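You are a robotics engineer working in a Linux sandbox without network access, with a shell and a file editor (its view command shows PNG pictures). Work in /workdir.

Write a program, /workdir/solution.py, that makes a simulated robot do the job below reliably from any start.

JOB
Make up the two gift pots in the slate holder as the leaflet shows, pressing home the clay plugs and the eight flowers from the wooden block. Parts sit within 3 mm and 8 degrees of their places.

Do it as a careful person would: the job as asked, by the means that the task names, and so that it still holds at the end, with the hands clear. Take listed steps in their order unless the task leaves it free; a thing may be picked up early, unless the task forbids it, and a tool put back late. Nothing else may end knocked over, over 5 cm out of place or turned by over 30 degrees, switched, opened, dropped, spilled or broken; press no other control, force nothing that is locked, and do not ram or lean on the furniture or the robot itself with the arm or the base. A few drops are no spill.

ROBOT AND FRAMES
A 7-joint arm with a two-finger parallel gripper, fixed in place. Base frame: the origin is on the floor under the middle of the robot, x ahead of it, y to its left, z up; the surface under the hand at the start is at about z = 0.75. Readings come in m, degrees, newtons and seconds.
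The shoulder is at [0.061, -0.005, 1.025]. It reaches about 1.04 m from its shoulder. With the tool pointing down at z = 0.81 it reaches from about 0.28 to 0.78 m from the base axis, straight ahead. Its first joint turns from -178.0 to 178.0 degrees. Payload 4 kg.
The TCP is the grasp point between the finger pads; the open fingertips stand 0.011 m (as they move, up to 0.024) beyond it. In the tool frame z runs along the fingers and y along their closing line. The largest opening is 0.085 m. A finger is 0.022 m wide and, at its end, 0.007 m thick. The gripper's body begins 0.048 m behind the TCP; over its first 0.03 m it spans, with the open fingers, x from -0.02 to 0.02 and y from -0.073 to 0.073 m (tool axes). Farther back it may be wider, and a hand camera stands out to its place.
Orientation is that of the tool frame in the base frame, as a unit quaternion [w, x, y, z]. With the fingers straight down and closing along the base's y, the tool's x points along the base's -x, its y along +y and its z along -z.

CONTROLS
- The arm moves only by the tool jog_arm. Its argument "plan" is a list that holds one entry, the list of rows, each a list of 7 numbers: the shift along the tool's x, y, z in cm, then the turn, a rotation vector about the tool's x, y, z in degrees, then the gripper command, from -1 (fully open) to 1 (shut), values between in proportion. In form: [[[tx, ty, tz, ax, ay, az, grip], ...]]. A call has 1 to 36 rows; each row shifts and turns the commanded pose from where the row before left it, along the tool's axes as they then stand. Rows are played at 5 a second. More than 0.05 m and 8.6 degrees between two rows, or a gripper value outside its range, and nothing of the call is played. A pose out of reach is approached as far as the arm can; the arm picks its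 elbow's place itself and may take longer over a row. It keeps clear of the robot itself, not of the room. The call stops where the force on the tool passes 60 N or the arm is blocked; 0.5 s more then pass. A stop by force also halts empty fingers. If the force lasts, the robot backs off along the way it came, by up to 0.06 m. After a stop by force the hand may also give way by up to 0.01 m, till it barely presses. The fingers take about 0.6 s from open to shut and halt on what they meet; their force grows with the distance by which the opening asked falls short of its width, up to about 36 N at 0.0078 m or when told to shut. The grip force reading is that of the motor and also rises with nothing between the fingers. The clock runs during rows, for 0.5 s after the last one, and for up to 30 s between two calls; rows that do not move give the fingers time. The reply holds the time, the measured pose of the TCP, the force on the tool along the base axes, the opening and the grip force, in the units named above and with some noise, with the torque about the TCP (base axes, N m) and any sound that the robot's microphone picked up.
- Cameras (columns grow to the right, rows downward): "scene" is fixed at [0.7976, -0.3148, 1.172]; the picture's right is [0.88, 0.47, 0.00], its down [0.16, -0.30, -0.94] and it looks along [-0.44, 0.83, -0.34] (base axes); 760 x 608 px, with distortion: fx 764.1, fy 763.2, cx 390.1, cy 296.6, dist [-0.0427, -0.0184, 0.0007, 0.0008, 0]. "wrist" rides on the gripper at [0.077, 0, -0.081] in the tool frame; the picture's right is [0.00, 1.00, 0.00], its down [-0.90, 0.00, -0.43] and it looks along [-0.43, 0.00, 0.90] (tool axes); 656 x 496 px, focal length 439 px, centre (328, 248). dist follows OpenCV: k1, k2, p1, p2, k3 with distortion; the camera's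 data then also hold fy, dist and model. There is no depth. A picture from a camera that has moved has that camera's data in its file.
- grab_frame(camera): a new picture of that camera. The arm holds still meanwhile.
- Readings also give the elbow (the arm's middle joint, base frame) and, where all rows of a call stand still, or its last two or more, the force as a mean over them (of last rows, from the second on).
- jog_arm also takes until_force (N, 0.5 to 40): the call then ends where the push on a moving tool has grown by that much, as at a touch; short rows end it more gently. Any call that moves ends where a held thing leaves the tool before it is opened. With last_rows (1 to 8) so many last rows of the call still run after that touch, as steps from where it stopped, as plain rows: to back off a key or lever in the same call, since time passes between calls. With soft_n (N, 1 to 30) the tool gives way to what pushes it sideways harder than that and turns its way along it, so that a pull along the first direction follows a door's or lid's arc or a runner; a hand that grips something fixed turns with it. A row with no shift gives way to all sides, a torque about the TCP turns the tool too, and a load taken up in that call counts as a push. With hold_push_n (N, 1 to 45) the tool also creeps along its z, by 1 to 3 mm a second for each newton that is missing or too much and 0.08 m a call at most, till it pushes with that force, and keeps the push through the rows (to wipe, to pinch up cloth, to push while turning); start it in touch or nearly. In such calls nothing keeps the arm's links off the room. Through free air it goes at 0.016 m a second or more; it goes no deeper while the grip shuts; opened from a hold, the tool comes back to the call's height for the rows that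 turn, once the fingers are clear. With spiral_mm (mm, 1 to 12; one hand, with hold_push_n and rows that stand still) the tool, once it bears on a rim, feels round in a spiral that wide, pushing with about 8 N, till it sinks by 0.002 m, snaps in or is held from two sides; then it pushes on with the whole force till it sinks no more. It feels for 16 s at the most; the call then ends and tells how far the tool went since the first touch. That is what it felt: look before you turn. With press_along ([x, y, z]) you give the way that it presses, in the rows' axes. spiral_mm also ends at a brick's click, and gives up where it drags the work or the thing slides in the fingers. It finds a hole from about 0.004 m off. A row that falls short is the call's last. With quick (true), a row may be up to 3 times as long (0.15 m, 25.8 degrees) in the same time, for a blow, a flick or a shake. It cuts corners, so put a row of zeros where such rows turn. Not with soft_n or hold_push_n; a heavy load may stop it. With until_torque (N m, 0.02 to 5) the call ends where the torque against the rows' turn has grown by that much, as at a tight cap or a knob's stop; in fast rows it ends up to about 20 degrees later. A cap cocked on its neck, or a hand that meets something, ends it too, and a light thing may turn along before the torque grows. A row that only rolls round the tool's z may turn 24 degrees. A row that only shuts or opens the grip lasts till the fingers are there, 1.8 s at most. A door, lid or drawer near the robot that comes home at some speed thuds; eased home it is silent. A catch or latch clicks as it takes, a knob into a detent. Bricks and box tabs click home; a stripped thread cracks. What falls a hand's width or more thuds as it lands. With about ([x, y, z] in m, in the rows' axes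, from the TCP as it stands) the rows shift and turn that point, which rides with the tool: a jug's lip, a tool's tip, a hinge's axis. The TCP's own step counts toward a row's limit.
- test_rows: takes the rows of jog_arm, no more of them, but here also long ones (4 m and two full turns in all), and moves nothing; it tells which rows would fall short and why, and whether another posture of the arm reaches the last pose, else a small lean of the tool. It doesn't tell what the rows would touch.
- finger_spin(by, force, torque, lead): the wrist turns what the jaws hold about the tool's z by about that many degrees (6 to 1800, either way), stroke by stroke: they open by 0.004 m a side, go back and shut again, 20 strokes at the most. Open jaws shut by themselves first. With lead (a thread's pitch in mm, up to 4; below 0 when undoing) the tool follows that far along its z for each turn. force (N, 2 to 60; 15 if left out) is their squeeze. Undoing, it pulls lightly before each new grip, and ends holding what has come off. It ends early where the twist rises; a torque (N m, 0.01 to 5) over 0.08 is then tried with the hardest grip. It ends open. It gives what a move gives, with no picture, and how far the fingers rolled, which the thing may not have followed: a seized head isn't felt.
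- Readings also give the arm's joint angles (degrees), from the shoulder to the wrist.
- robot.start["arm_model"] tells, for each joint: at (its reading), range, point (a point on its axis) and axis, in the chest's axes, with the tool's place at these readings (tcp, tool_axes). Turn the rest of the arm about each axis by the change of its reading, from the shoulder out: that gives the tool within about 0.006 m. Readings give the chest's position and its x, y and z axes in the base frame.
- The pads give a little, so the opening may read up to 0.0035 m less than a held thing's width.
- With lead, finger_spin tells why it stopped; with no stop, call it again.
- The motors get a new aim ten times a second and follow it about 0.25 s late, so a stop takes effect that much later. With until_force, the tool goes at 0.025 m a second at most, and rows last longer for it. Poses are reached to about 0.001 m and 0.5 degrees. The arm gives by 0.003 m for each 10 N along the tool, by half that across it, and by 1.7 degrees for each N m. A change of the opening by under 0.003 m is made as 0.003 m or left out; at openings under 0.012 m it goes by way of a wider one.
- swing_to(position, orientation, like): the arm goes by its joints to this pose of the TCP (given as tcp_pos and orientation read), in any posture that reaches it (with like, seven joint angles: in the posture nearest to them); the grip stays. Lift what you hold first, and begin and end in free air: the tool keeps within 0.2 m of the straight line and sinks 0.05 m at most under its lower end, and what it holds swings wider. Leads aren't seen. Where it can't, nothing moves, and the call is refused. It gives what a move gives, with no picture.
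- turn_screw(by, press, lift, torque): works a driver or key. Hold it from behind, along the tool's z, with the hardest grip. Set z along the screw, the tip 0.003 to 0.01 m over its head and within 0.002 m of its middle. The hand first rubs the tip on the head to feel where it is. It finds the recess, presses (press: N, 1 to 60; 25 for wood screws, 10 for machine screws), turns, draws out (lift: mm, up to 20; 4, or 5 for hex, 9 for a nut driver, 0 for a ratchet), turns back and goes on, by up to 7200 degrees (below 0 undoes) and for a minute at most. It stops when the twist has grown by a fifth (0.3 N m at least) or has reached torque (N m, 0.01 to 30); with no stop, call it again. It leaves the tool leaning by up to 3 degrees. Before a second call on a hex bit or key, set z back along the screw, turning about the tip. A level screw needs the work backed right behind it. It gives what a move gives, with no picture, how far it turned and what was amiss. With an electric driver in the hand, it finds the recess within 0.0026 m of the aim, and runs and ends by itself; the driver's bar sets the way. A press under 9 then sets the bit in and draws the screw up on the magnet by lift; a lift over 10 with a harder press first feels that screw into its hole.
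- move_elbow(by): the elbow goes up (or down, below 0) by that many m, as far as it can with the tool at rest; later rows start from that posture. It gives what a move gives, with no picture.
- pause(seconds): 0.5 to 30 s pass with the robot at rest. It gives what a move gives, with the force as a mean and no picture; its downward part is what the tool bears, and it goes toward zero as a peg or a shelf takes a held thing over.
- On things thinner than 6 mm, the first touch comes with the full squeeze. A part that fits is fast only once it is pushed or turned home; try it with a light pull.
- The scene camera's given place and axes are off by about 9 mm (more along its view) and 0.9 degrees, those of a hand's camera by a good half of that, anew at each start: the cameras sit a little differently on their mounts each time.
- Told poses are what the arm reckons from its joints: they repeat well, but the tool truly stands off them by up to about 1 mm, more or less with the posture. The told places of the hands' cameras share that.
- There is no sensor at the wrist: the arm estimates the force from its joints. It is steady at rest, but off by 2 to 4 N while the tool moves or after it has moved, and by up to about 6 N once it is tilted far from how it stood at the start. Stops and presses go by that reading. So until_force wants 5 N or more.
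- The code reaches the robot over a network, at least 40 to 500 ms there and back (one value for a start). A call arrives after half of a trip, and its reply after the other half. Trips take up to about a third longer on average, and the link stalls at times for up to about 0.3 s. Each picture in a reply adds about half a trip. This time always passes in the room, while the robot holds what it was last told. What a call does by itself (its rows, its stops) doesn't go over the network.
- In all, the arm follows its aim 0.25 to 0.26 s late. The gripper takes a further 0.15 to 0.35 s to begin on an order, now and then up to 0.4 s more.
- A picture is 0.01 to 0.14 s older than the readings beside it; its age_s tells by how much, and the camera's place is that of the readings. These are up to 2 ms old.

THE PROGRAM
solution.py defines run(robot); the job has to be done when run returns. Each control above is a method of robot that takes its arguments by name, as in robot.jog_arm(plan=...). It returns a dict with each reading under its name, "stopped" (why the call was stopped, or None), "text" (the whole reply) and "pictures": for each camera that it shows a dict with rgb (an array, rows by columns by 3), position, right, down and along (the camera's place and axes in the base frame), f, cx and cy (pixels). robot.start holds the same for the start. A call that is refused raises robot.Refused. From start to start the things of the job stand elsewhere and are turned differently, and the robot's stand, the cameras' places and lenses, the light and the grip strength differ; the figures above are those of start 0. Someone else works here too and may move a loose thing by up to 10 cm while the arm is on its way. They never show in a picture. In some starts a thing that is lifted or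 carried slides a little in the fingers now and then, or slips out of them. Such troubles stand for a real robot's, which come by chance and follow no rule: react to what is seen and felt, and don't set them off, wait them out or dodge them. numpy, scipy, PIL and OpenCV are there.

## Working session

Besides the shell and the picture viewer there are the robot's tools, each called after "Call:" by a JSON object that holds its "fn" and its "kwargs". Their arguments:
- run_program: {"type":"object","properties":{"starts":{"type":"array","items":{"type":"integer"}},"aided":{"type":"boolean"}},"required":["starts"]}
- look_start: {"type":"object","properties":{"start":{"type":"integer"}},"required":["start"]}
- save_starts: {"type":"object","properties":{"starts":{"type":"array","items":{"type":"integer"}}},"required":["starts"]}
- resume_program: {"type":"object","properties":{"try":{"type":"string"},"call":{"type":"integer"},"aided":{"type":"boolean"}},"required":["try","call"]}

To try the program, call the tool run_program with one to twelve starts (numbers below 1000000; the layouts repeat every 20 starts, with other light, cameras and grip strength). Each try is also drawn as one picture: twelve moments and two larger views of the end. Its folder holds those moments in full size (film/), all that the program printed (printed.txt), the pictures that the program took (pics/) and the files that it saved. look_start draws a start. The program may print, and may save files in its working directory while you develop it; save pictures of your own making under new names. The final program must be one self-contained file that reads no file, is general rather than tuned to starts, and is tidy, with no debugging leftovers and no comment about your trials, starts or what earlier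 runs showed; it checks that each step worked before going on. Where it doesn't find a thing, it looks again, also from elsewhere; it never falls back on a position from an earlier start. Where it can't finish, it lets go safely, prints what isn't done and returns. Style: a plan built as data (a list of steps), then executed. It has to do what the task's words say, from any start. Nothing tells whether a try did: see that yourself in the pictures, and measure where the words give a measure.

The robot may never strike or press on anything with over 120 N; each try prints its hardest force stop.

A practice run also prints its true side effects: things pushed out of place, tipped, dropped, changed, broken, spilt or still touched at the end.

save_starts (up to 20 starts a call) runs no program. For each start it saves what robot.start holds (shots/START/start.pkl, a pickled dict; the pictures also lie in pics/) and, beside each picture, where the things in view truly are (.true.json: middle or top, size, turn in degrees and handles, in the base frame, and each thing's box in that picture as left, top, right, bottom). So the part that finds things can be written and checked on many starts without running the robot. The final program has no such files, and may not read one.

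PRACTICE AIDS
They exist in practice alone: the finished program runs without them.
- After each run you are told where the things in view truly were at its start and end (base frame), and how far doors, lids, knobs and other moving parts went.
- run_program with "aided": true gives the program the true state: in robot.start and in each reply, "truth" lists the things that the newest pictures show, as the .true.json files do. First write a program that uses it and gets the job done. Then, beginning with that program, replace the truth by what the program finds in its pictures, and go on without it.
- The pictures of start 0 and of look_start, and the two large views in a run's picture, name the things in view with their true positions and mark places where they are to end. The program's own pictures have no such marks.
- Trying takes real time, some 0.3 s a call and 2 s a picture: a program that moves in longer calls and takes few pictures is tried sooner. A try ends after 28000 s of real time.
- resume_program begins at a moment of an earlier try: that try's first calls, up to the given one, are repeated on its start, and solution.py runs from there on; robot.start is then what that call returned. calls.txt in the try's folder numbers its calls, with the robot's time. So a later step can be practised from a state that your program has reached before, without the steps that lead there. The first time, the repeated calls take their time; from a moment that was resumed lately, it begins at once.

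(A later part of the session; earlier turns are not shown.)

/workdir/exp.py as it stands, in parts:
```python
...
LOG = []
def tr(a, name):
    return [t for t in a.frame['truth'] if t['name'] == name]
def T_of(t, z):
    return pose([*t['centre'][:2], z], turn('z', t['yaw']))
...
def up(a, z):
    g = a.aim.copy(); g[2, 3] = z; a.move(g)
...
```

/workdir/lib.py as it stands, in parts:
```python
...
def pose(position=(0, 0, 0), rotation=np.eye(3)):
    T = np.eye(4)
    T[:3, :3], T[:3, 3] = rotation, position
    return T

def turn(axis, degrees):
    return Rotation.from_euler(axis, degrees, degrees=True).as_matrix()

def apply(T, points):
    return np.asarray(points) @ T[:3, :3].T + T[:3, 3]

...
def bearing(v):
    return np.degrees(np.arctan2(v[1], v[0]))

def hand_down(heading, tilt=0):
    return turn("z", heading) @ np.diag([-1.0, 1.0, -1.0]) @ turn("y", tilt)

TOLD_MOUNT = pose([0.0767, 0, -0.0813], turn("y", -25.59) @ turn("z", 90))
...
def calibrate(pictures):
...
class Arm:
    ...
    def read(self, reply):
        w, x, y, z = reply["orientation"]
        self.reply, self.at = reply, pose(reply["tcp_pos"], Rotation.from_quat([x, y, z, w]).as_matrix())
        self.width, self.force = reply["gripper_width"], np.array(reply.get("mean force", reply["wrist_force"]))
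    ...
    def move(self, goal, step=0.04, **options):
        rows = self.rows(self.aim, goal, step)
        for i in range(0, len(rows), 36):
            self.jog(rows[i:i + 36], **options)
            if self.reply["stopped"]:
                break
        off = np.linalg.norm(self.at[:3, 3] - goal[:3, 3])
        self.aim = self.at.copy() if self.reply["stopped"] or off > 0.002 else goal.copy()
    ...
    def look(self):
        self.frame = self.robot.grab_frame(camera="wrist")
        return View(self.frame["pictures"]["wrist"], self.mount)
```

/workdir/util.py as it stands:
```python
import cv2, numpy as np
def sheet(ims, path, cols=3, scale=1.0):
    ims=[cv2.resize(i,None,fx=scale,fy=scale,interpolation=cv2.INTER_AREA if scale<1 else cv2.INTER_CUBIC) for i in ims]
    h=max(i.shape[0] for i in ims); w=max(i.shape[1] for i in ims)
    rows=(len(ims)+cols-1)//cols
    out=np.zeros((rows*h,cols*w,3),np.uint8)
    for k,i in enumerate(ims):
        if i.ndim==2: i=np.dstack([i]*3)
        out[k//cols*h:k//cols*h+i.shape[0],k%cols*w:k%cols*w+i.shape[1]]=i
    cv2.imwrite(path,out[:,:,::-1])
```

```bash
cd /workdir; grep -nE -B3 -A1 "depth" runs/006_start13/printed.txt | cut -c1-130 | head -30; grep -E "err|tip|block" runs/006_start13/printed.txt | head -12;  python3 -c "
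import pickle
from util import *
m,L=pickle.load(open('runs/006_start13/log.pkl','rb'))
print([(i,l[0]) for i,l in enumerate(L)])
def g(i): return (255*(i/255.)**0.7).astype(np.uint8)
sheet([g(l[1]['rgb'][130:430,190:490]) for l in L if l[0] in ('hover','shut','lifted','aim','done')][:15],'v/a.png',5,1)
"
```

```text
22-  jog 200.2 [374.3 118.5 912.1] F [-1.4  0.3  0.2] w 0.0133 40.7
23-err [ 0.07441438 -0.27761651 -4.95965197] 0.6414141414141414
24-  jog 203.4 [374.7 118.1 894.2] F [-0.6 -1.5  0.5] w 0.0133 40.7 stopped in row 9: the force on the tool 
25:depth [-0.72539336  0.20989446 13.30475371]
26-  jog 205.0 [374.5 118.5 893.9] F [-0.4 -1.4  5.8] w 0.0133 40.8
27-  jog 206.1 [374.8 118.6 893.9] F [-0.8 -1.4  7.3] w 0.0133 41.0
28-  jog 207.2 [374.9 119.4 893.8] F [-0.4 -1.8  9.5] w 0.0133 41.1
29-  jog 208.2 [375.  119.  892.8] F [-0.9 -3.4 10.5] w 0.0133 40.8 heard: snap
30:depth [-1.01434282 -0.96220321 14.80511762]
31-  jog 210.9 [374.5 119.  892.9] F [-0.6 -2.5 -0.4] w 0.0265 0.1
--
50-  jog 240.8 [381.4  -0.7 911.3] F [-2.1 -1.  -1.1] w 0.0148 41.1
51-err [-0.25550496 -0.33314666 -4.92682712] 0.9550561797752809
52-  jog 243.3 [381.4  -1.2 903.2] F [-1.1 -1.1 -0.1] w 0.0148 39.9 stopped in row 5: the force on the tool 
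53:depth [-0.57282355 -0.13318833  3.47317375]
54-  jog 244.9 [381.1  -1.3 902.4] F [-0.8 -0.7 -0.2] w 0.0148 40.5
--
59-  jog 250.3 [380.8  -1.3 895. ] F [-1.7 -0.7 -0.2] w 0.0151 41.2
60-  jog 251.3 [381.1  -1.4 892.9] F [-0.6  0.   0.6] w 0.0151 41.1
61-  jog 252.4 [380.9  -1.4 892.6] F [-1.1 -0.6  2.1] w 0.0151 41.0
62:depth [ 0.00084914  0.20155697 14.18617005]
63-  jog 254.4 [381.   -0.4 891.3] F [-0.3 -0.2  0.4] w 0.0255 0.0
--
82-  jog 282.5 [406.4  -6.9 910.3] F [ 0.  -0.7  0.2] w 0.0148 40.2
83-err [ 0.28219861 -0.35959638 -4.1573486 ] 0.6565656565656566
84-  jog 285.7 [406.6  -7.6 892.6] F [ 0.4 -0.9  0.9] w 0.0151 40.5 stopped in row 9: the force on the tool 
85:depth [ 0.40361409  0.27523084 13.82476716]
86-  jog 287.4 [406.7  -7.6 892.4] F [-0.5 -0.9  4. ] w 0.0151 41.1
87-  jog 288.4 [407.   -7.8 892.2] F [-0.8 -0.9  6.2] w 0.0151 41.0
88-  jog 289.5 [406.8  -7.9 891. ] F [-0.7 -1.2  4.1] w 0.0151 40.9 heard: snap
flower block truth [0.475, -0.147, 0.771] -90.0 fit [ 473.3 -148.6  757.6] -90.3 0.85
tip in tool [ 0.0001537  -0.00004086  0.07645201]
tip in tool [-0.0000327  -0.00007581  0.0766997 ]
tip px [342.32215336 239.49931137]
err [ 0.07441438 -0.27761651 -4.95965197] 0.6414141414141414
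tip in tool [0.00170614 0.00030265 0.07506126]
tip in tool [0.00153636 0.0001346  0.07532728]
tip px [343.01881493 237.32815789]
err [-0.25550496 -0.33314666 -4.92682712] 0.9550561797752809
tip in tool [0.00044553 0.00005676 0.07480927]
tip in tool [0.00027594 0.00009176 0.07507367]
tip px [342.91854282 240.51298672]
[(0, ''), (1, 'flower block'), (2, ''), (3, ''), (4, 'plug'), (5, 'hover'), (6, 'around'), (7, 'shut'), (8, 'lifted'), (9, 'aim'), (10, 'touch'), (11, 'pressed'), (12, 'done'), (13, ''), (14, 'plug'), (15, 'hover'), (16, 'around'), (17, 'shut'), (18, 'lifted'), (19, 'aim'), (20, 'touch'), (21, 'pressed'), (22, 'done'), (23, ''), (24, 'plug'), (25, 'hover'), (26, 'around'), (27, 'shut'), (28, 'lifted'), (29, 'aim'), (30, 'touch'), (31, 'pressed'), (32, 'done')]
```

View /workdir/v/a.png

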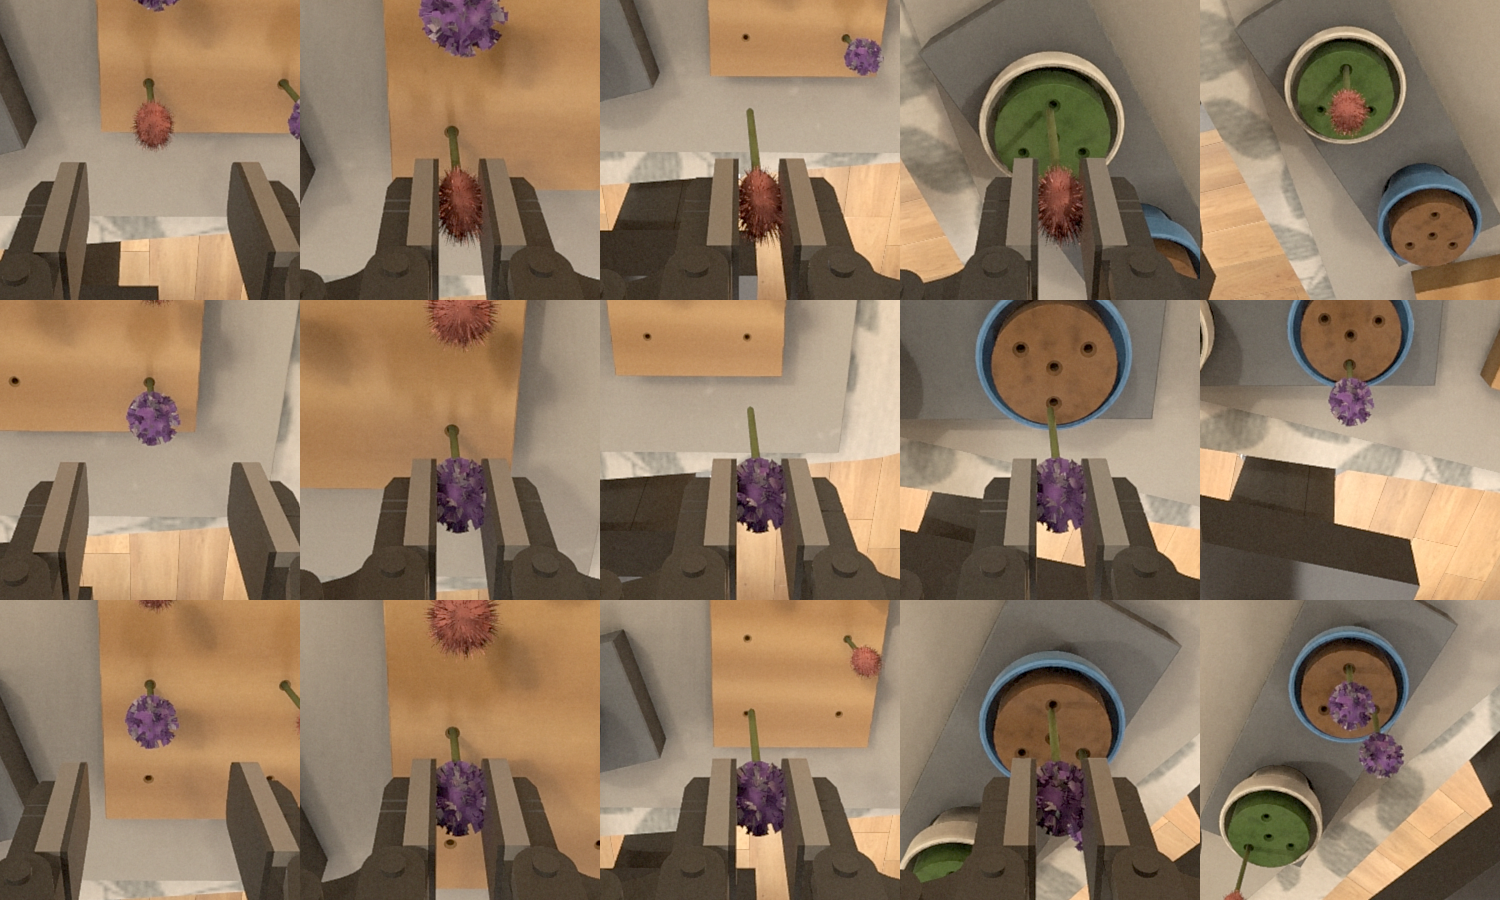

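```bash
cd /workdir; cat lib.py exp.py > solution.py; cat >> solution.py <<'EOF'
def aim_camera(spot, height, heading):
    R = hand_down(heading, 15)
    return pose(np.r_[spot[:2], Z + height] - R @ TOLD_MOUNT[:3, 3], R)
def run(robot):
    Arm.jog = lambda self, rows, **o: self.read(self.robot.jog_arm(plan=[rows], **o))
    a = Arm(robot); a.mount, s = calibrate([robot.start['pictures']['wrist']])
    sc = robot.start['pictures']['scene']
    LOG.append(('scene', sc, robot.start['truth'], 0)); LOG.append(('start', robot.start['pictures']['wrist'], robot.start['truth'], 0))
    c = sc['position'] + sc['along'] * (0.9 - sc['position'][2]) / sc['along'][2]
    az = bearing(c - [0.06, 0, 0])
    up(a, 1.16)
    g = aim_camera(np.array([0.06, 0, 0]) + 0.45 * turn('z', az)[:, 0], 0.64, az + 180)
    x, y, z, w = Rotation.from_matrix(g[:3, :3]).as_quat()
    a.read(robot.swing_to(position=list(map(float, g[:3, 3])), orientation=[float(v) for v in (w, x, y, z)], like=[float(az), 15, 0, 60, 0, 90, 0])); a.aim = a.at.copy()
    j = a.reply['joint angles']
    look(a, 'high')
    t = tr(a, 'flower block') or [t for t in robot.start['truth'] if t['name'] == 'flower block']
    B = T_of(t[0], Z)
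    errs = []
    for d in (0.0, -0.27, -0.54):
        g = aim_camera(apply(B, [d, -0.02, 0]), 0.47, t[0]['yaw'] - 90)
        a.move(g); look(a, 'survey'); errs.append(round(np.linalg.norm(a.at[:3, 3] - g[:3, 3]), 3))
    print(j, errs)
EOF
```

```text
(no output)
```

Call:
{"fn": "run_program", "kwargs": {"starts": [20,21,22,23,25,26,27,28,30,32,35,39], "aided": true}}

```text
start 20: the program crashed; ended at 12 s after 3 calls; force stops 0; side effects: none; picture: runs/007_start20/film.png
truly, at the start (base frame, m): slate pot holder middle [0.554, 0.44, 0.774], turned -6.0 degrees; white gift pot middle [0.122, 0.634, 0.776], turned -173.0 degrees; blue gift pot middle [0.254, 0.657, 0.786], turned 122.0 degrees; green clay plug middle [0.288, 0.454, 0.788], turned -130.0 degrees; wired bunny tail middle [0.569, 0.208, 0.801], turned -44.0 degrees; wired bunny tail middle [0.647, 0.203, 0.801], turned -44.0 degrees; wired bunny tail middle [0.638, 0.281, 0.801], turned -44.0 degrees; wired cotton boll middle [0.715, 0.275, 0.815], turned -43.0 degrees; brown clay plug middle [0.305, 0.754, 0.788], turned 83.0 degrees; wired statice sprig middle [0.613, 0.167, 0.798], turned -44.0 degrees; wired statice sprig middle [0.603, 0.244, 0.798], turned -44.0 degrees; wired statice sprig middle [0.681, 0.239, 0.798], turned -44.0 degrees; wired straw flower middle [0.671, 0.316, 0.814], turned -44.0 degrees
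truly, at the end (base frame, m): slate pot holder middle [0.554, 0.44, 0.774], turned -6.0 degrees; white gift pot middle [0.122, 0.634, 0.776], turned -173.0 degrees; blue gift pot middle [0.254, 0.657, 0.786], turned 122.0 degrees; green clay plug middle [0.288, 0.454, 0.788], turned -130.0 degrees; wired bunny tail middle [0.569, 0.208, 0.801], turned -44.0 degrees; wired bunny tail middle [0.647, 0.203, 0.801], turned -44.0 degrees; wired bunny tail middle [0.638, 0.281, 0.801], turned -44.0 degrees; wired cotton boll middle [0.715, 0.275, 0.815], turned -43.0 degrees; brown clay plug middle [0.305, 0.754, 0.788], turned 83.0 degrees; wired statice sprig middle [0.613, 0.167, 0.798], turned -44.0 degrees; wired statice sprig middle [0.603, 0.244, 0.798], turned -44.0 degrees; wired statice sprig middle [0.681, 0.239, 0.798], turned -44.0 degrees; wired straw flower middle [0.671, 0.316, 0.814], turned -44.0 degrees
Traceback (most recent call last):
  File "solution.py", line 281, in run
    B = T_of(t[0], Z)
             ~^^^
IndexError: list index out of range

start 21: the program ran to its end; ended at 20 s after 9 calls; force stops 0; side effects: none; picture: runs/007_start21/film.png
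truly, at the start (base frame, m): slate pot holder middle [0.316, 0.362, 0.774], turned -89.0 degrees; white gift pot middle [0.008, 0.662, 0.776], turned -158.0 degrees; blue gift pot middle [0.245, 0.734, 0.786], turned 124.0 degrees; green clay plug middle [0.382, 0.615, 0.788], turned 64.0 degrees; wired bunny tail middle [0.458, 0.255, 0.801], turned -43.0 degrees; wired bunny tail middle [0.536, 0.25, 0.801], turned -43.0 degrees; wired bunny tail middle [0.527, 0.328, 0.801], turned -43.0 degrees; wired cotton boll middle [0.603, 0.322, 0.815], turned -43.0 degrees; brown clay plug middle [0.165, 0.684, 0.788], turned 134.0 degrees; wired statice sprig middle [0.502, 0.214, 0.798], turned -43.0 degrees; wired statice sprig middle [0.493, 0.291, 0.798], turned -43.0 degrees; wired statice sprig middle [0.571, 0.286, 0.798], turned -43.0 degrees; wired straw flower middle [0.56, 0.364, 0.814], turned -44.0 degrees; flower block middle [0.531, 0.289, 0.771], turned -43.0 degrees
truly, at the end (base frame, m): slate pot holder middle [0.316, 0.362, 0.774], turned -89.0 degrees; white gift pot middle [0.008, 0.662, 0.776], turned -158.0 degrees; blue gift pot middle [0.245, 0.734, 0.786], turned 124.0 degrees; green clay plug middle [0.382, 0.615, 0.788], turned 64.0 degrees; wired bunny tail middle [0.458, 0.255, 0.801], turned -43.0 degrees; wired bunny tail middle [0.536, 0.25, 0.801], turned -43.0 degrees; wired bunny tail middle [0.527, 0.328, 0.801], turned -43.0 degrees; wired cotton boll middle [0.603, 0.322, 0.815], turned -43.0 degrees; brown clay plug middle [0.165, 0.684, 0.788], turned 134.0 degrees; wired statice sprig middle [0.502, 0.214, 0.798], turned -43.0 degrees; wired statice sprig middle [0.493, 0.291, 0.798], turned -43.0 degrees; wired statice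 sprig middle [0.571, 0.286, 0.798], turned -43.0 degrees; wired straw flower middle [0.56, 0.364, 0.814], turned -44.0 degrees; statice sprig middle [0.1, 0.877, 0.793], turned -135.0 degrees; seed head middle [0.113, 0.886, 0.794], turned -135.0 degrees; small cotton boll middle [0.09, 0.881, 0.788], turned -135.0 degrees
[58.2, 6.2, -6.0, 54.0, 1.0, 104.9, -0.6] [np.float64(0.001), np.float64(0.001), np.float64(0.001)]

start 22: the program ran to its end; ended at 19 s after 9 calls; force stops 0; side effects: none; picture: runs/007_start22/film.png
truly, at the start (base frame, m): slate pot holder middle [0.415, 0.547, 0.774], turned -43.0 degrees; white gift pot middle [0.031, 0.554, 0.786], turned -166.0 degrees; blue gift pot middle [0.257, 0.421, 0.786], turned 134.0 degrees; green clay plug middle [0.106, 0.675, 0.788], turned -94.0 degrees; wired bunny tail middle [0.455, 0.242, 0.801], turned -42.0 degrees; wired bunny tail middle [0.534, 0.239, 0.801], turned -42.0 degrees; wired bunny tail middle [0.523, 0.316, 0.801], turned -42.0 degrees; wired cotton boll middle [0.6, 0.312, 0.815], turned -42.0 degrees; brown clay plug middle [0.182, 0.569, 0.788], turned 80.0 degrees; wired statice sprig middle [0.5, 0.202, 0.798], turned -42.0 degrees; wired statice sprig middle [0.489, 0.279, 0.798], turned -42.0 degrees; wired statice sprig middle [0.567, 0.276, 0.798], turned -42.0 degrees; wired straw flower middle [0.555, 0.352, 0.814], turned -42.0 degrees; flower block middle [0.528, 0.277, 0.771], turned -42.0 degrees; grey project board middle [0.342, 0.445, 0.754], turned -42.0 degrees; gift pot pair leaflet middle [0.6, 0.614, 0.883], turned -45.0 degrees
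truly, at the end (base frame, m): slate pot holder middle [0.415, 0.547, 0.774], turned -43.0 degrees; white gift pot middle [0.031, 0.554, 0.786], turned -166.0 degrees; blue gift pot middle [0.257, 0.421, 0.786], turned 134.0 degrees; green clay plug middle [0.106, 0.675, 0.788], turned -94.0 degrees; wired bunny tail middle [0.455, 0.242, 0.801], turned -42.0 degrees; wired bunny tail middle [0.534, 0.239, 0.801], turned -42.0 degrees; wired bunny tail middle [0.523, 0.316, 0.801], turned -42.0 degrees; wired cotton boll middle [0.6, 0.312, 0.815], turned -42.0 degrees; brown clay plug middle [0.182, 0.569, 0.788], turned 80.0 degrees; wired statice sprig middle [0.5, 0.202, 0.798], turned -42.0 degrees; wired statice sprig middle [0.489, 0.279, 0.798], turned -42.0 degrees; wired statice sprig middle [0.567, 0.276, 0.798], turned -42.0 degrees; wired straw flower middle [0.555, 0.352, 0.814], turned -42.0 degrees; statice sprig middle [0.136, 0.841, 0.793], turned -135.0 degrees; seed head middle [0.148, 0.85, 0.794], turned -135.0 degrees; small cotton boll middle [0.126, 0.846, 0.788], turned -135.0 degrees
[53.2, 6.2, -4.1, 54.1, 0.3, 104.7, -0.1] [np.float64(0.002), np.float64(0.001), np.float64(0.001)]

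start 23: the program crashed; ended at 3 s after 2 calls; force stops 0; side effects: none; picture: runs/007_start23/film.png
truly, at the start (base frame, m): slate pot holder middle [0.365, 0.491, 0.774], turned 106.0 degrees; white gift pot middle [0.162, 0.523, 0.786], turned 64.0 degrees; blue gift pot middle [0.222, 0.702, 0.786], turned 40.0 degrees; green clay plug middle [0.242, 0.806, 0.788], turned -52.0 degrees; wired bunny tail middle [0.493, 0.292, 0.801], turned -44.0 degrees; wired bunny tail middle [0.571, 0.287, 0.801], turned -44.0 degrees; wired bunny tail middle [0.562, 0.364, 0.801], turned -44.0 degrees; wired cotton boll middle [0.638, 0.359, 0.815], turned -44.0 degrees; brown clay plug middle [0.27, 0.612, 0.788], turned -46.0 degrees; wired statice sprig middle [0.537, 0.251, 0.798], turned -44.0 degrees; wired statice sprig middle [0.528, 0.328, 0.798], turned -44.0 degrees; wired statice sprig middle [0.606, 0.323, 0.798], turned -44.0 degrees; wired straw flower middle [0.595, 0.4, 0.814], turned -44.0 degrees
truly, at the end (base frame, m): slate pot holder middle [0.365, 0.491, 0.774], turned 106.0 degrees; white gift pot middle [0.162, 0.523, 0.786], turned 64.0 degrees; blue gift pot middle [0.222, 0.702, 0.786], turned 40.0 degrees; green clay plug middle [0.242, 0.806, 0.788], turned -52.0 degrees; wired bunny tail middle [0.493, 0.292, 0.801], turned -44.0 degrees; wired bunny tail middle [0.571, 0.287, 0.801], turned -44.0 degrees; wired bunny tail middle [0.562, 0.364, 0.801], turned -44.0 degrees; wired cotton boll middle [0.638, 0.359, 0.815], turned -44.0 degrees; brown clay plug middle [0.27, 0.612, 0.788], turned -46.0 degrees; wired statice sprig middle [0.537, 0.251, 0.798], turned -44.0 degrees; wired statice sprig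 middle [0.528, 0.328, 0.798], turned -44.0 degrees; wired statice sprig middle [0.606, 0.323, 0.798], turned -44.0 degrees; wired straw flower middle [0.595, 0.4, 0.814], turned -44.0 degrees
Traceback (most recent call last):
  File "solution.py", line 277, in run
    a.read(robot.swing_to(position=list(map(float, g[:3, 3])), orientation=[float(v) for v in (w, x, y, z)], like=[float(az), 15, 0, 60, 0, 90, 0])); a.aim = a.at.copy()
           ~~~~~~~~~~~~~~^^^^^^^^^^^^^^^^^^^^^^^^^^^^^^^^^^^^^^^^^^^^^^^^^^^^^^^^^^^^^^^^^^^^^^^^^^^^^^^^^^^^^^^^^^^^^^^^^^^^^^^^^^^^^^^^^^^^^^^^^^
Refused: it found no way there; nothing moved

start 25: the program ran to its end; ended at 21 s after 9 calls; force stops 0; side effects: none; picture: runs/007_start25/film.png
truly, at the start (base frame, m): slate pot holder middle [0.419, 0.043, 0.774], turned -82.0 degrees; white gift pot middle [0.456, 0.404, 0.776], turned 180.0 degrees; blue gift pot middle [0.309, 0.287, 0.786], turned -60.0 degrees; green clay plug middle [0.613, 0.154, 0.788], turned 151.0 degrees; wired bunny tail middle [0.393, -0.202, 0.801], turned -90.0 degrees; wired bunny tail middle [0.443, -0.262, 0.801], turned -90.0 degrees; wired bunny tail middle [0.493, -0.203, 0.801], turned -90.0 degrees; wired cotton boll middle [0.542, -0.262, 0.815], turned -90.0 degrees; brown clay plug middle [0.365, 0.412, 0.772], turned -108.0 degrees; wired statice sprig middle [0.393, -0.262, 0.798], turned -90.0 degrees; wired statice sprig middle [0.443, -0.202, 0.798], turned -90.0 degrees; wired statice sprig middle [0.493, -0.262, 0.798], turned -90.0 degrees; wired straw flower middle [0.542, -0.202, 0.814], turned -90.0 degrees; flower block middle [0.468, -0.232, 0.771], turned -90.0 degrees
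truly, at the end (base frame, m): slate pot holder middle [0.419, 0.043, 0.774], turned -82.0 degrees; white gift pot middle [0.456, 0.404, 0.776], turned 180.0 degrees; blue gift pot middle [0.309, 0.287, 0.786], turned -60.0 degrees; green clay plug middle [0.613, 0.154, 0.788], turned 151.0 degrees; wired bunny tail middle [0.393, -0.202, 0.801], turned -90.0 degrees; wired bunny tail middle [0.443, -0.262, 0.801], turned -90.0 degrees; wired bunny tail middle [0.493, -0.203, 0.801], turned -90.0 degrees; wired cotton boll middle [0.542, -0.262, 0.815], turned -90.0 degrees; brown clay plug middle [0.365, 0.412, 0.772], turned -108.0 degrees; wired statice sprig middle [0.393, -0.262, 0.798], turned -90.0 degrees; wired statice sprig middle [0.443, -0.202, 0.798], turned -90.0 degrees; wired statice sprig middle [0.493, -0.262, 0.798], turned -90.0 degrees; wired straw flower middle [0.542, -0.202, 0.814], turned -90.0 degrees; statice sprig middle [0.591, 0.499, 0.793], turned 180.0 degrees; seed head middle [0.606, 0.496, 0.794], turned 180.0 degrees; small cotton boll middle [0.587, 0.509, 0.788], turned 180.0 degrees
[15.8, 6.1, -1.0, 54.1, 0.1, 104.8, 0.0] [np.float64(0.002), np.float64(0.0), np.float64(0.001)]

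start 26: the program ran to its end; ended at 21 s after 9 calls; force stops 0; side effects: none; picture: runs/007_start26/film.png
truly, at the start (base frame, m): slate pot holder middle [0.411, 0.435, 0.774], turned -59.0 degrees; white gift pot middle [0.239, 0.365, 0.786], turned 133.0 degrees; blue gift pot middle [0.226, 0.745, 0.786], turned 81.0 degrees; green clay plug middle [0.128, 0.542, 0.788], turned 12.0 degrees; wired bunny tail middle [0.462, 0.236, 0.801], turned -42.0 degrees; wired bunny tail middle [0.54, 0.233, 0.801], turned -42.0 degrees; wired bunny tail middle [0.529, 0.31, 0.801], turned -42.0 degrees; wired cotton boll middle [0.606, 0.306, 0.815], turned -42.0 degrees; brown clay plug middle [0.348, 0.605, 0.788], turned -138.0 degrees; wired statice sprig middle [0.507, 0.196, 0.798], turned -42.0 degrees; wired statice sprig middle [0.496, 0.273, 0.798], turned -42.0 degrees; wired statice sprig middle [0.573, 0.27, 0.798], turned -42.0 degrees; wired straw flower middle [0.562, 0.346, 0.814], turned -42.0 degrees; flower block middle [0.534, 0.271, 0.771], turned -42.0 degrees; grey project board middle [0.349, 0.439, 0.754], turned -42.0 degrees
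truly, at the end (base frame, m): slate pot holder middle [0.411, 0.435, 0.774], turned -59.0 degrees; white gift pot middle [0.239, 0.365, 0.786], turned 133.0 degrees; blue gift pot middle [0.226, 0.745, 0.786], turned 81.0 degrees; green clay plug middle [0.128, 0.542, 0.788], turned 12.0 degrees; wired bunny tail middle [0.462, 0.236, 0.801], turned -42.0 degrees; wired bunny tail middle [0.54, 0.233, 0.801], turned -42.0 degrees; wired bunny tail middle [0.529, 0.31, 0.801], turned -42.0 degrees; wired cotton boll middle [0.606, 0.306, 0.815], turned -42.0 degrees; brown clay plug middle [0.348, 0.605, 0.788], turned -138.0 degrees; wired statice sprig middle [0.507, 0.196, 0.798], turned -42.0 degrees; wired statice sprig middle [0.496, 0.273, 0.798], turned -42.0 degrees; wired statice sprig middle [0.573, 0.27, 0.798], turned -42.0 degrees; wired straw flower middle [0.562, 0.346, 0.814], turned -42.0 degrees
[48.9, 6.4, -7.3, 53.7, 1.4, 105.1, -0.5] [np.float64(0.003), np.float64(0.002), np.float64(0.001)]

start 27: the program crashed; ended at 10 s after 3 calls; force stops 0; side effects: none; picture: runs/007_start27/film.png
truly, at the start (base frame, m): slate pot holder middle [0.573, 0.009, 0.774], turned -109.0 degrees; white gift pot middle [0.385, 0.079, 0.786], turned -131.0 degrees; blue gift pot middle [0.304, 0.219, 0.786], turned 112.0 degrees; green clay plug middle [0.345, 0.329, 0.788], turned -60.0 degrees; wired bunny tail middle [0.39, -0.231, 0.801], turned -90.0 degrees; wired bunny tail middle [0.44, -0.291, 0.801], turned -90.0 degrees; wired bunny tail middle [0.49, -0.231, 0.801], turned -90.0 degrees; wired cotton boll middle [0.539, -0.29, 0.815], turned -90.0 degrees; brown clay plug middle [0.563, 0.285, 0.788], turned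 45.0 degrees; wired statice sprig middle [0.39, -0.291, 0.798], turned -90.0 degrees; wired statice sprig middle [0.44, -0.231, 0.798], turned -90.0 degrees; wired statice sprig middle [0.49, -0.29, 0.798], turned -90.0 degrees; wired straw flower middle [0.539, -0.23, 0.814], turned -90.0 degrees; grey project board middle [0.465, -0.01, 0.754], turned -90.0 degrees
truly, at the end (base frame, m): slate pot holder middle [0.573, 0.009, 0.774], turned -109.0 degrees; white gift pot middle [0.385, 0.079, 0.786], turned -131.0 degrees; blue gift pot middle [0.304, 0.219, 0.786], turned 112.0 degrees; green clay plug middle [0.345, 0.329, 0.788], turned -60.0 degrees; wired bunny tail middle [0.39, -0.231, 0.801], turned -90.0 degrees; wired bunny tail middle [0.44, -0.291, 0.801], turned -90.0 degrees; wired bunny tail middle [0.49, -0.231, 0.801], turned -90.0 degrees; wired cotton boll middle [0.539, -0.29, 0.815], turned -90.0 degrees; brown clay plug middle [0.563, 0.285, 0.788], turned 45.0 degrees; wired statice sprig middle [0.39, -0.291, 0.798], turned -90.0 degrees; wired statice sprig middle [0.44, -0.231, 0.798], turned -90.0 degrees; wired statice sprig middle [0.49, -0.29, 0.798], turned -90.0 degrees; wired straw flower middle [0.539, -0.23, 0.814], turned -90.0 degrees
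Traceback (most recent call last):
  File "solution.py", line 281, in run
    B = T_of(t[0], Z)
             ~^^^
IndexError: list index out of range

start 28: the program crashed; ended at 8 s after 3 calls; force stops 0; side effects: none; picture: runs/007_start28/film.png
truly, at the start (base frame, m): slate pot holder middle [0.448, 0.384, 0.774], turned -35.0 degrees; white gift pot middle [0.446, 0.564, 0.786], turned -28.0 degrees; blue gift pot middle [0.242, 0.373, 0.786], turned -72.0 degrees; green clay plug middle [0.262, 0.517, 0.788], turned 156.0 degrees; wired bunny tail middle [0.51, 0.184, 0.801], turned -45.0 degrees; wired bunny tail middle [0.587, 0.177, 0.801], turned -45.0 degrees; wired bunny tail middle [0.58, 0.255, 0.801], turned -45.0 degrees; wired cotton boll middle [0.657, 0.247, 0.815], turned -45.0 degrees; brown clay plug middle [0.086, 0.559, 0.788], turned 136.0 degrees; wired statice sprig middle [0.552, 0.142, 0.798], turned -45.0 degrees; wired statice sprig middle [0.544, 0.219, 0.798], turned -45.0 degrees; wired statice sprig middle [0.623, 0.212, 0.798], turned -45.0 degrees; wired straw flower middle [0.614, 0.289, 0.814], turned -45.0 degrees; statice sprig middle [0.171, 0.806, 0.793], turned -135.0 degrees; grey project board middle [0.407, 0.393, 0.754], turned -45.0 degrees; small cotton boll middle [0.161, 0.811, 0.788], turned -135.0 degrees
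truly, at the end (base frame, m): slate pot holder middle [0.448, 0.384, 0.774], turned -35.0 degrees; white gift pot middle [0.446, 0.564, 0.786], turned -28.0 degrees; blue gift pot middle [0.242, 0.373, 0.786], turned -72.0 degrees; green clay plug middle [0.262, 0.517, 0.788], turned 156.0 degrees; wired bunny tail middle [0.51, 0.184, 0.801], turned -45.0 degrees; wired bunny tail middle [0.587, 0.177, 0.801], turned -45.0 degrees; wired bunny tail middle [0.58, 0.255, 0.801], turned -45.0 degrees; wired cotton boll middle [0.657, 0.247, 0.815], turned -45.0 degrees; brown clay plug middle [0.086, 0.559, 0.788], turned 136.0 degrees; wired statice sprig middle [0.552, 0.142, 0.798], turned -45.0 degrees; wired statice sprig middle [0.544, 0.219, 0.798], turned -45.0 degrees; wired statice sprig middle [0.623, 0.212, 0.798], turned -45.0 degrees; wired straw flower middle [0.614, 0.289, 0.814], turned -45.0 degrees
Traceback (most recent call last):
  File "solution.py", line 281, in run
    B = T_of(t[0], Z)
             ~^^^
IndexError: list index out of range

start 30: the program crashed; ended at 3 s after 2 calls; force stops 0; side effects: none; picture: runs/007_start30/film.png
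truly, at the start (base frame, m): slate pot holder middle [0.236, 0.545, 0.774], turned 40.0 degrees; white gift pot middle [0.008, 0.685, 0.786], turned -174.0 degrees; blue gift pot middle [0.404, 0.653, 0.786], turned 7.0 degrees; green clay plug middle [0.31, 0.439, 0.788], turned 112.0 degrees; wired bunny tail middle [0.431, 0.341, 0.801], turned -41.0 degrees; wired bunny tail middle [0.509, 0.339, 0.801], turned -41.0 degrees; wired bunny tail middle [0.497, 0.416, 0.801], turned -41.0 degrees; wired cotton boll middle [0.574, 0.413, 0.815], turned -41.0 degrees; brown clay plug middle [0.413, 0.432, 0.788], turned 127.0 degrees; wired statice sprig middle [0.476, 0.301, 0.798], turned -41.0 degrees; wired statice sprig middle [0.463, 0.379, 0.798], turned -41.0 degrees; wired statice sprig middle [0.542, 0.376, 0.798], turned -41.0 degrees; wired straw flower middle [0.529, 0.453, 0.814], turned -41.0 degrees; flower block middle [0.503, 0.377, 0.771], turned -41.0 degrees; grey project board middle [0.315, 0.543, 0.754], turned -41.0 degrees
truly, at the end (base frame, m): slate pot holder middle [0.236, 0.545, 0.774], turned 40.0 degrees; white gift pot middle [0.008, 0.685, 0.786], turned -174.0 degrees; blue gift pot middle [0.404, 0.653, 0.786], turned 7.0 degrees; green clay plug middle [0.31, 0.439, 0.788], turned 112.0 degrees; wired bunny tail middle [0.431, 0.341, 0.801], turned -41.0 degrees; wired bunny tail middle [0.509, 0.339, 0.801], turned -41.0 degrees; wired bunny tail middle [0.497, 0.416, 0.801], turned -41.0 degrees; wired cotton boll middle [0.574, 0.413, 0.815], turned -41.0 degrees; brown clay plug middle [0.413, 0.432, 0.788], turned 127.0 degrees; wired statice sprig middle [0.476, 0.301, 0.798], turned -41.0 degrees; wired statice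 sprig middle [0.463, 0.379, 0.798], turned -41.0 degrees; wired statice sprig middle [0.542, 0.376, 0.798], turned -41.0 degrees; wired straw flower middle [0.529, 0.453, 0.814], turned -41.0 degrees; flower block middle [0.503, 0.377, 0.771], turned -41.0 degrees
Traceback (most recent call last):
  File "solution.py", line 277, in run
    a.read(robot.swing_to(position=list(map(float, g[:3, 3])), orientation=[float(v) for v in (w, x, y, z)], like=[float(az), 15, 0, 60, 0, 90, 0])); a.aim = a.at.copy()
           ~~~~~~~~~~~~~~^^^^^^^^^^^^^^^^^^^^^^^^^^^^^^^^^^^^^^^^^^^^^^^^^^^^^^^^^^^^^^^^^^^^^^^^^^^^^^^^^^^^^^^^^^^^^^^^^^^^^^^^^^^^^^^^^^^^^^^^^^
Refused: it found no way there; nothing moved

start 32: the program crashed; ended at 2 s after 2 calls; force stops 0; side effects: none; picture: runs/007_start32/film.png
truly, at the start (base frame, m): slate pot holder middle [0.37, 0.398, 0.774], turned -34.0 degrees; white gift pot middle [0.03, 0.657, 0.776], turned -154.0 degrees; blue gift pot middle [0.277, 0.703, 0.786], turned -94.0 degrees; green clay plug middle [0.125, 0.387, 0.788], turned -130.0 degrees; wired bunny tail middle [0.445, 0.195, 0.801], turned -45.0 degrees; wired bunny tail middle [0.523, 0.189, 0.801], turned -45.0 degrees; wired bunny tail middle [0.515, 0.266, 0.801], turned -45.0 degrees; wired cotton boll middle [0.592, 0.259, 0.815], turned -45.0 degrees; brown clay plug middle [0.176, 0.543, 0.788], turned -82.0 degrees; wired statice sprig middle [0.487, 0.153, 0.798], turned -45.0 degrees; wired statice sprig middle [0.48, 0.231, 0.798], turned -45.0 degrees; wired statice sprig middle [0.558, 0.224, 0.798], turned -45.0 degrees; wired straw flower middle [0.549, 0.301, 0.814], turned -45.0 degrees; grey project board middle [0.34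, 0.403, 0.754], turned -45.0 degrees
truly, at the end (base frame, m): slate pot holder middle [0.37, 0.398, 0.774], turned -34.0 degrees; white gift pot middle [0.03, 0.657, 0.776], turned -154.0 degrees; blue gift pot middle [0.277, 0.703, 0.786], turned -94.0 degrees; green clay plug middle [0.125, 0.387, 0.788], turned -130.0 degrees; wired bunny tail middle [0.445, 0.195, 0.801], turned -45.0 degrees; wired bunny tail middle [0.523, 0.189, 0.801], turned -45.0 degrees; wired bunny tail middle [0.515, 0.266, 0.801], turned -45.0 degrees; wired cotton boll middle [0.592, 0.259, 0.815], turned -45.0 degrees; brown clay plug middle [0.176, 0.543, 0.788], turned -82.0 degrees; wired statice sprig middle [0.487, 0.153, 0.798], turned -45.0 degrees; wired statice sprig middle [0.48, 0.231, 0.798], turned -45.0 degrees; wired statice sprig middle [0.558, 0.224, 0.798], turned -45.0 degrees; wired straw flower middle [0.549, 0.301, 0.814], turned -45.0 degrees
Traceback (most recent call last):
  File "solution.py", line 277, in run
    a.read(robot.swing_to(position=list(map(float, g[:3, 3])), orientation=[float(v) for v in (w, x, y, z)], like=[float(az), 15, 0, 60, 0, 90, 0])); a.aim = a.at.copy()
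           ~~~~~~~~~~~~~~^^^^^^^^^^^^^^^^^^^^^^^^^^^^^^^^^^^^^^^^^^^^^^^^^^^^^^^^^^^^^^^^^^^^^^^^^^^^^^^^^^^^^^^^^^^^^^^^^^^^^^^^^^^^^^^^^^^^^^^^^^
Refused: it found no way there; nothing moved

start 35: the program ran to its end; ended at 18 s after 9 calls; force stops 0; side effects: none; picture: runs/007_start35/film.png
truly, at the start (base frame, m): slate pot holder middle [0.454, -0.075, 0.774], turned -151.0 degrees; white gift pot middle [0.525, 0.393, 0.776], turned 111.0 degrees; blue gift pot middle [0.334, 0.171, 0.786], turned 172.0 degrees; green clay plug middle [0.432, 0.081, 0.788], turned -178.0 degrees; wired bunny tail middle [0.39, -0.23, 0.801], turned -90.0 degrees; wired bunny tail middle [0.44, -0.29, 0.801], turned -90.0 degrees; wired bunny tail middle [0.49, -0.23, 0.801], turned -90.0 degrees; wired cotton boll middle [0.539, -0.29, 0.815], turned -90.0 degrees; brown clay plug middle [0.612, 0.145, 0.788], turned 178.0 degrees; wired statice sprig middle [0.39, -0.29, 0.798], turned -90.0 degrees; wired statice sprig middle [0.44, -0.23, 0.798], turned -90.0 degrees; wired statice sprig middle [0.49, -0.29, 0.798], turned -90.0 degrees; wired straw flower middle [0.539, -0.23, 0.814], turned -90.0 degrees; grey project board middle [0.465, -0.01, 0.754], turned -90.0 degrees; gift pot pair leaflet middle [0.757, -0.043, 0.883], turned -91.0 degrees; flower block middle [0.465, -0.26, 0.771], turned -90.0 degrees
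truly, at the end (base frame, m): slate pot holder middle [0.454, -0.075, 0.774], turned -151.0 degrees; white gift pot middle [0.525, 0.393, 0.776], turned 111.0 degrees; blue gift pot middle [0.334, 0.171, 0.786], turned 172.0 degrees; green clay plug middle [0.432, 0.081, 0.788], turned -178.0 degrees; wired bunny tail middle [0.39, -0.23, 0.801], turned -90.0 degrees; wired bunny tail middle [0.44, -0.29, 0.801], turned -90.0 degrees; wired bunny tail middle [0.49, -0.23, 0.801], turned -90.0 degrees; wired cotton boll middle [0.539, -0.29, 0.815], turned -90.0 degrees; brown clay plug middle [0.612, 0.145, 0.788], turned 178.0 degrees; wired statice sprig middle [0.39, -0.29, 0.798], turned -90.0 degrees; wired statice sprig middle [0.44, -0.23, 0.798], turned -90.0 degrees; wired statice sprig middle [0.49, -0.29, 0.798], turned -90.0 degrees; wired straw flower middle [0.539, -0.23, 0.814], turned -90.0 degrees; statice sprig middle [0.591, 0.449, 0.793], turned 180.0 degrees; seed head middle [0.606, 0.446, 0.794], turned 180.0 degrees; small cotton boll middle [0.587, 0.459, 0.788], turned 180.0 degrees
[-6.8, 6.1, -2.2, 54.1, 0.6, 104.9, -0.2] [np.float64(0.001), np.float64(0.001), np.float64(0.001)]

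start 39: the program ran to its end; ended at 17 s after 9 calls; force stops 0; side effects: none; picture: runs/007_start39/film.png
truly, at the start (base frame, m): slate pot holder middle [0.469, 0.04, 0.774], turned 81.0 degrees; white gift pot middle [0.453, 0.346, 0.786], turned 99.0 degrees; blue gift pot middle [0.35, 0.031, 0.786], turned -106.0 degrees; green clay plug middle [0.342, 0.12, 0.788], turned -136.0 degrees; wired bunny tail middle [0.395, -0.206, 0.801], turned -86.0 degrees; wired bunny tail middle [0.449, -0.263, 0.801], turned -86.0 degrees; wired bunny tail middle [0.495, -0.2, 0.801], turned -86.0 degrees; wired cotton boll middle [0.548, -0.256, 0.815], turned -86.0 degrees; brown clay plug middle [0.298, 0.266, 0.788], turned 165.0 degrees; wired statice sprig middle [0.399, -0.266, 0.798], turned -86.0 degrees; wired statice sprig middle [0.445, -0.203, 0.798], turned -86.0 degrees; wired statice sprig middle [0.499, -0.259, 0.798], turned -86.0 degrees; wired straw flower middle [0.544, -0.196, 0.814], turned -86.0 degrees; flower block middle [0.472, -0.231, 0.771], turned -86.0 degrees
truly, at the end (base frame, m): slate pot holder middle [0.469, 0.04, 0.774], turned 81.0 degrees; white gift pot middle [0.453, 0.346, 0.786], turned 99.0 degrees; blue gift pot middle [0.35, 0.031, 0.786], turned -106.0 degrees; green clay plug middle [0.342, 0.12, 0.788], turned -136.0 degrees; wired bunny tail middle [0.395, -0.206, 0.801], turned -86.0 degrees; wired bunny tail middle [0.449, -0.263, 0.801], turned -86.0 degrees; wired bunny tail middle [0.495, -0.2, 0.801], turned -86.0 degrees; wired cotton boll middle [0.548, -0.256, 0.815], turned -86.0 degrees; brown clay plug middle [0.298, 0.266, 0.788], turned 165.0 degrees; wired statice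 sprig middle [0.399, -0.266, 0.798], turned -86.0 degrees; wired statice sprig middle [0.445, -0.203, 0.798], turned -86.0 degrees; wired statice sprig middle [0.499, -0.259, 0.798], turned -86.0 degrees; wired straw flower middle [0.544, -0.196, 0.814], turned -86.0 degrees; statice sprig middle [0.591, 0.449, 0.793], turned 180.0 degrees; seed head middle [0.606, 0.446, 0.794], turned 180.0 degrees; small cotton boll middle [0.587, 0.459, 0.788], turned 180.0 degrees
[-1.2, 6.4, -5.6, 53.8, 0.6, 105.0, -0.5] [np.float64(0.002), np.float64(0.001), np.float64(0.002)]
```

```bash
cd /workdir; cat >> util.py <<'EOF'
import glob, json
def pics(run, cam='wrist'):
    out=[]
    for f in sorted(glob.glob(f'runs/{run}/pics/*_{cam}.png')):
        p=json.load(open(f[:-4]+'.json')); p={k:(np.array(v) if isinstance(v,list) else v) for k,v in p.items()}
        p['rgb']=cv2.imread(f)[:,:,::-1].copy(); p['n']=int(f.split('/')[-1].split('_')[0]); out.append(p)
    return out
def truth(start):
    T={}
    for c in ['scene','wrist']:
        for t in json.load(open(f'shots/{start%20}/pics/000_{c}.true.json'))['things']: T.setdefault(t['name'],{})[tuple(t['centre'])]=t
    return {k:list(v.values()) for k,v in T.items()}
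EOF
python3 -c "
from util import *
sheet([p['rgb'] for r in ('007_start21','007_start25','007_start35') for p in pics(r)[1:]],'v/a.png',4,0.6)
"
```

```text
(no output)
```

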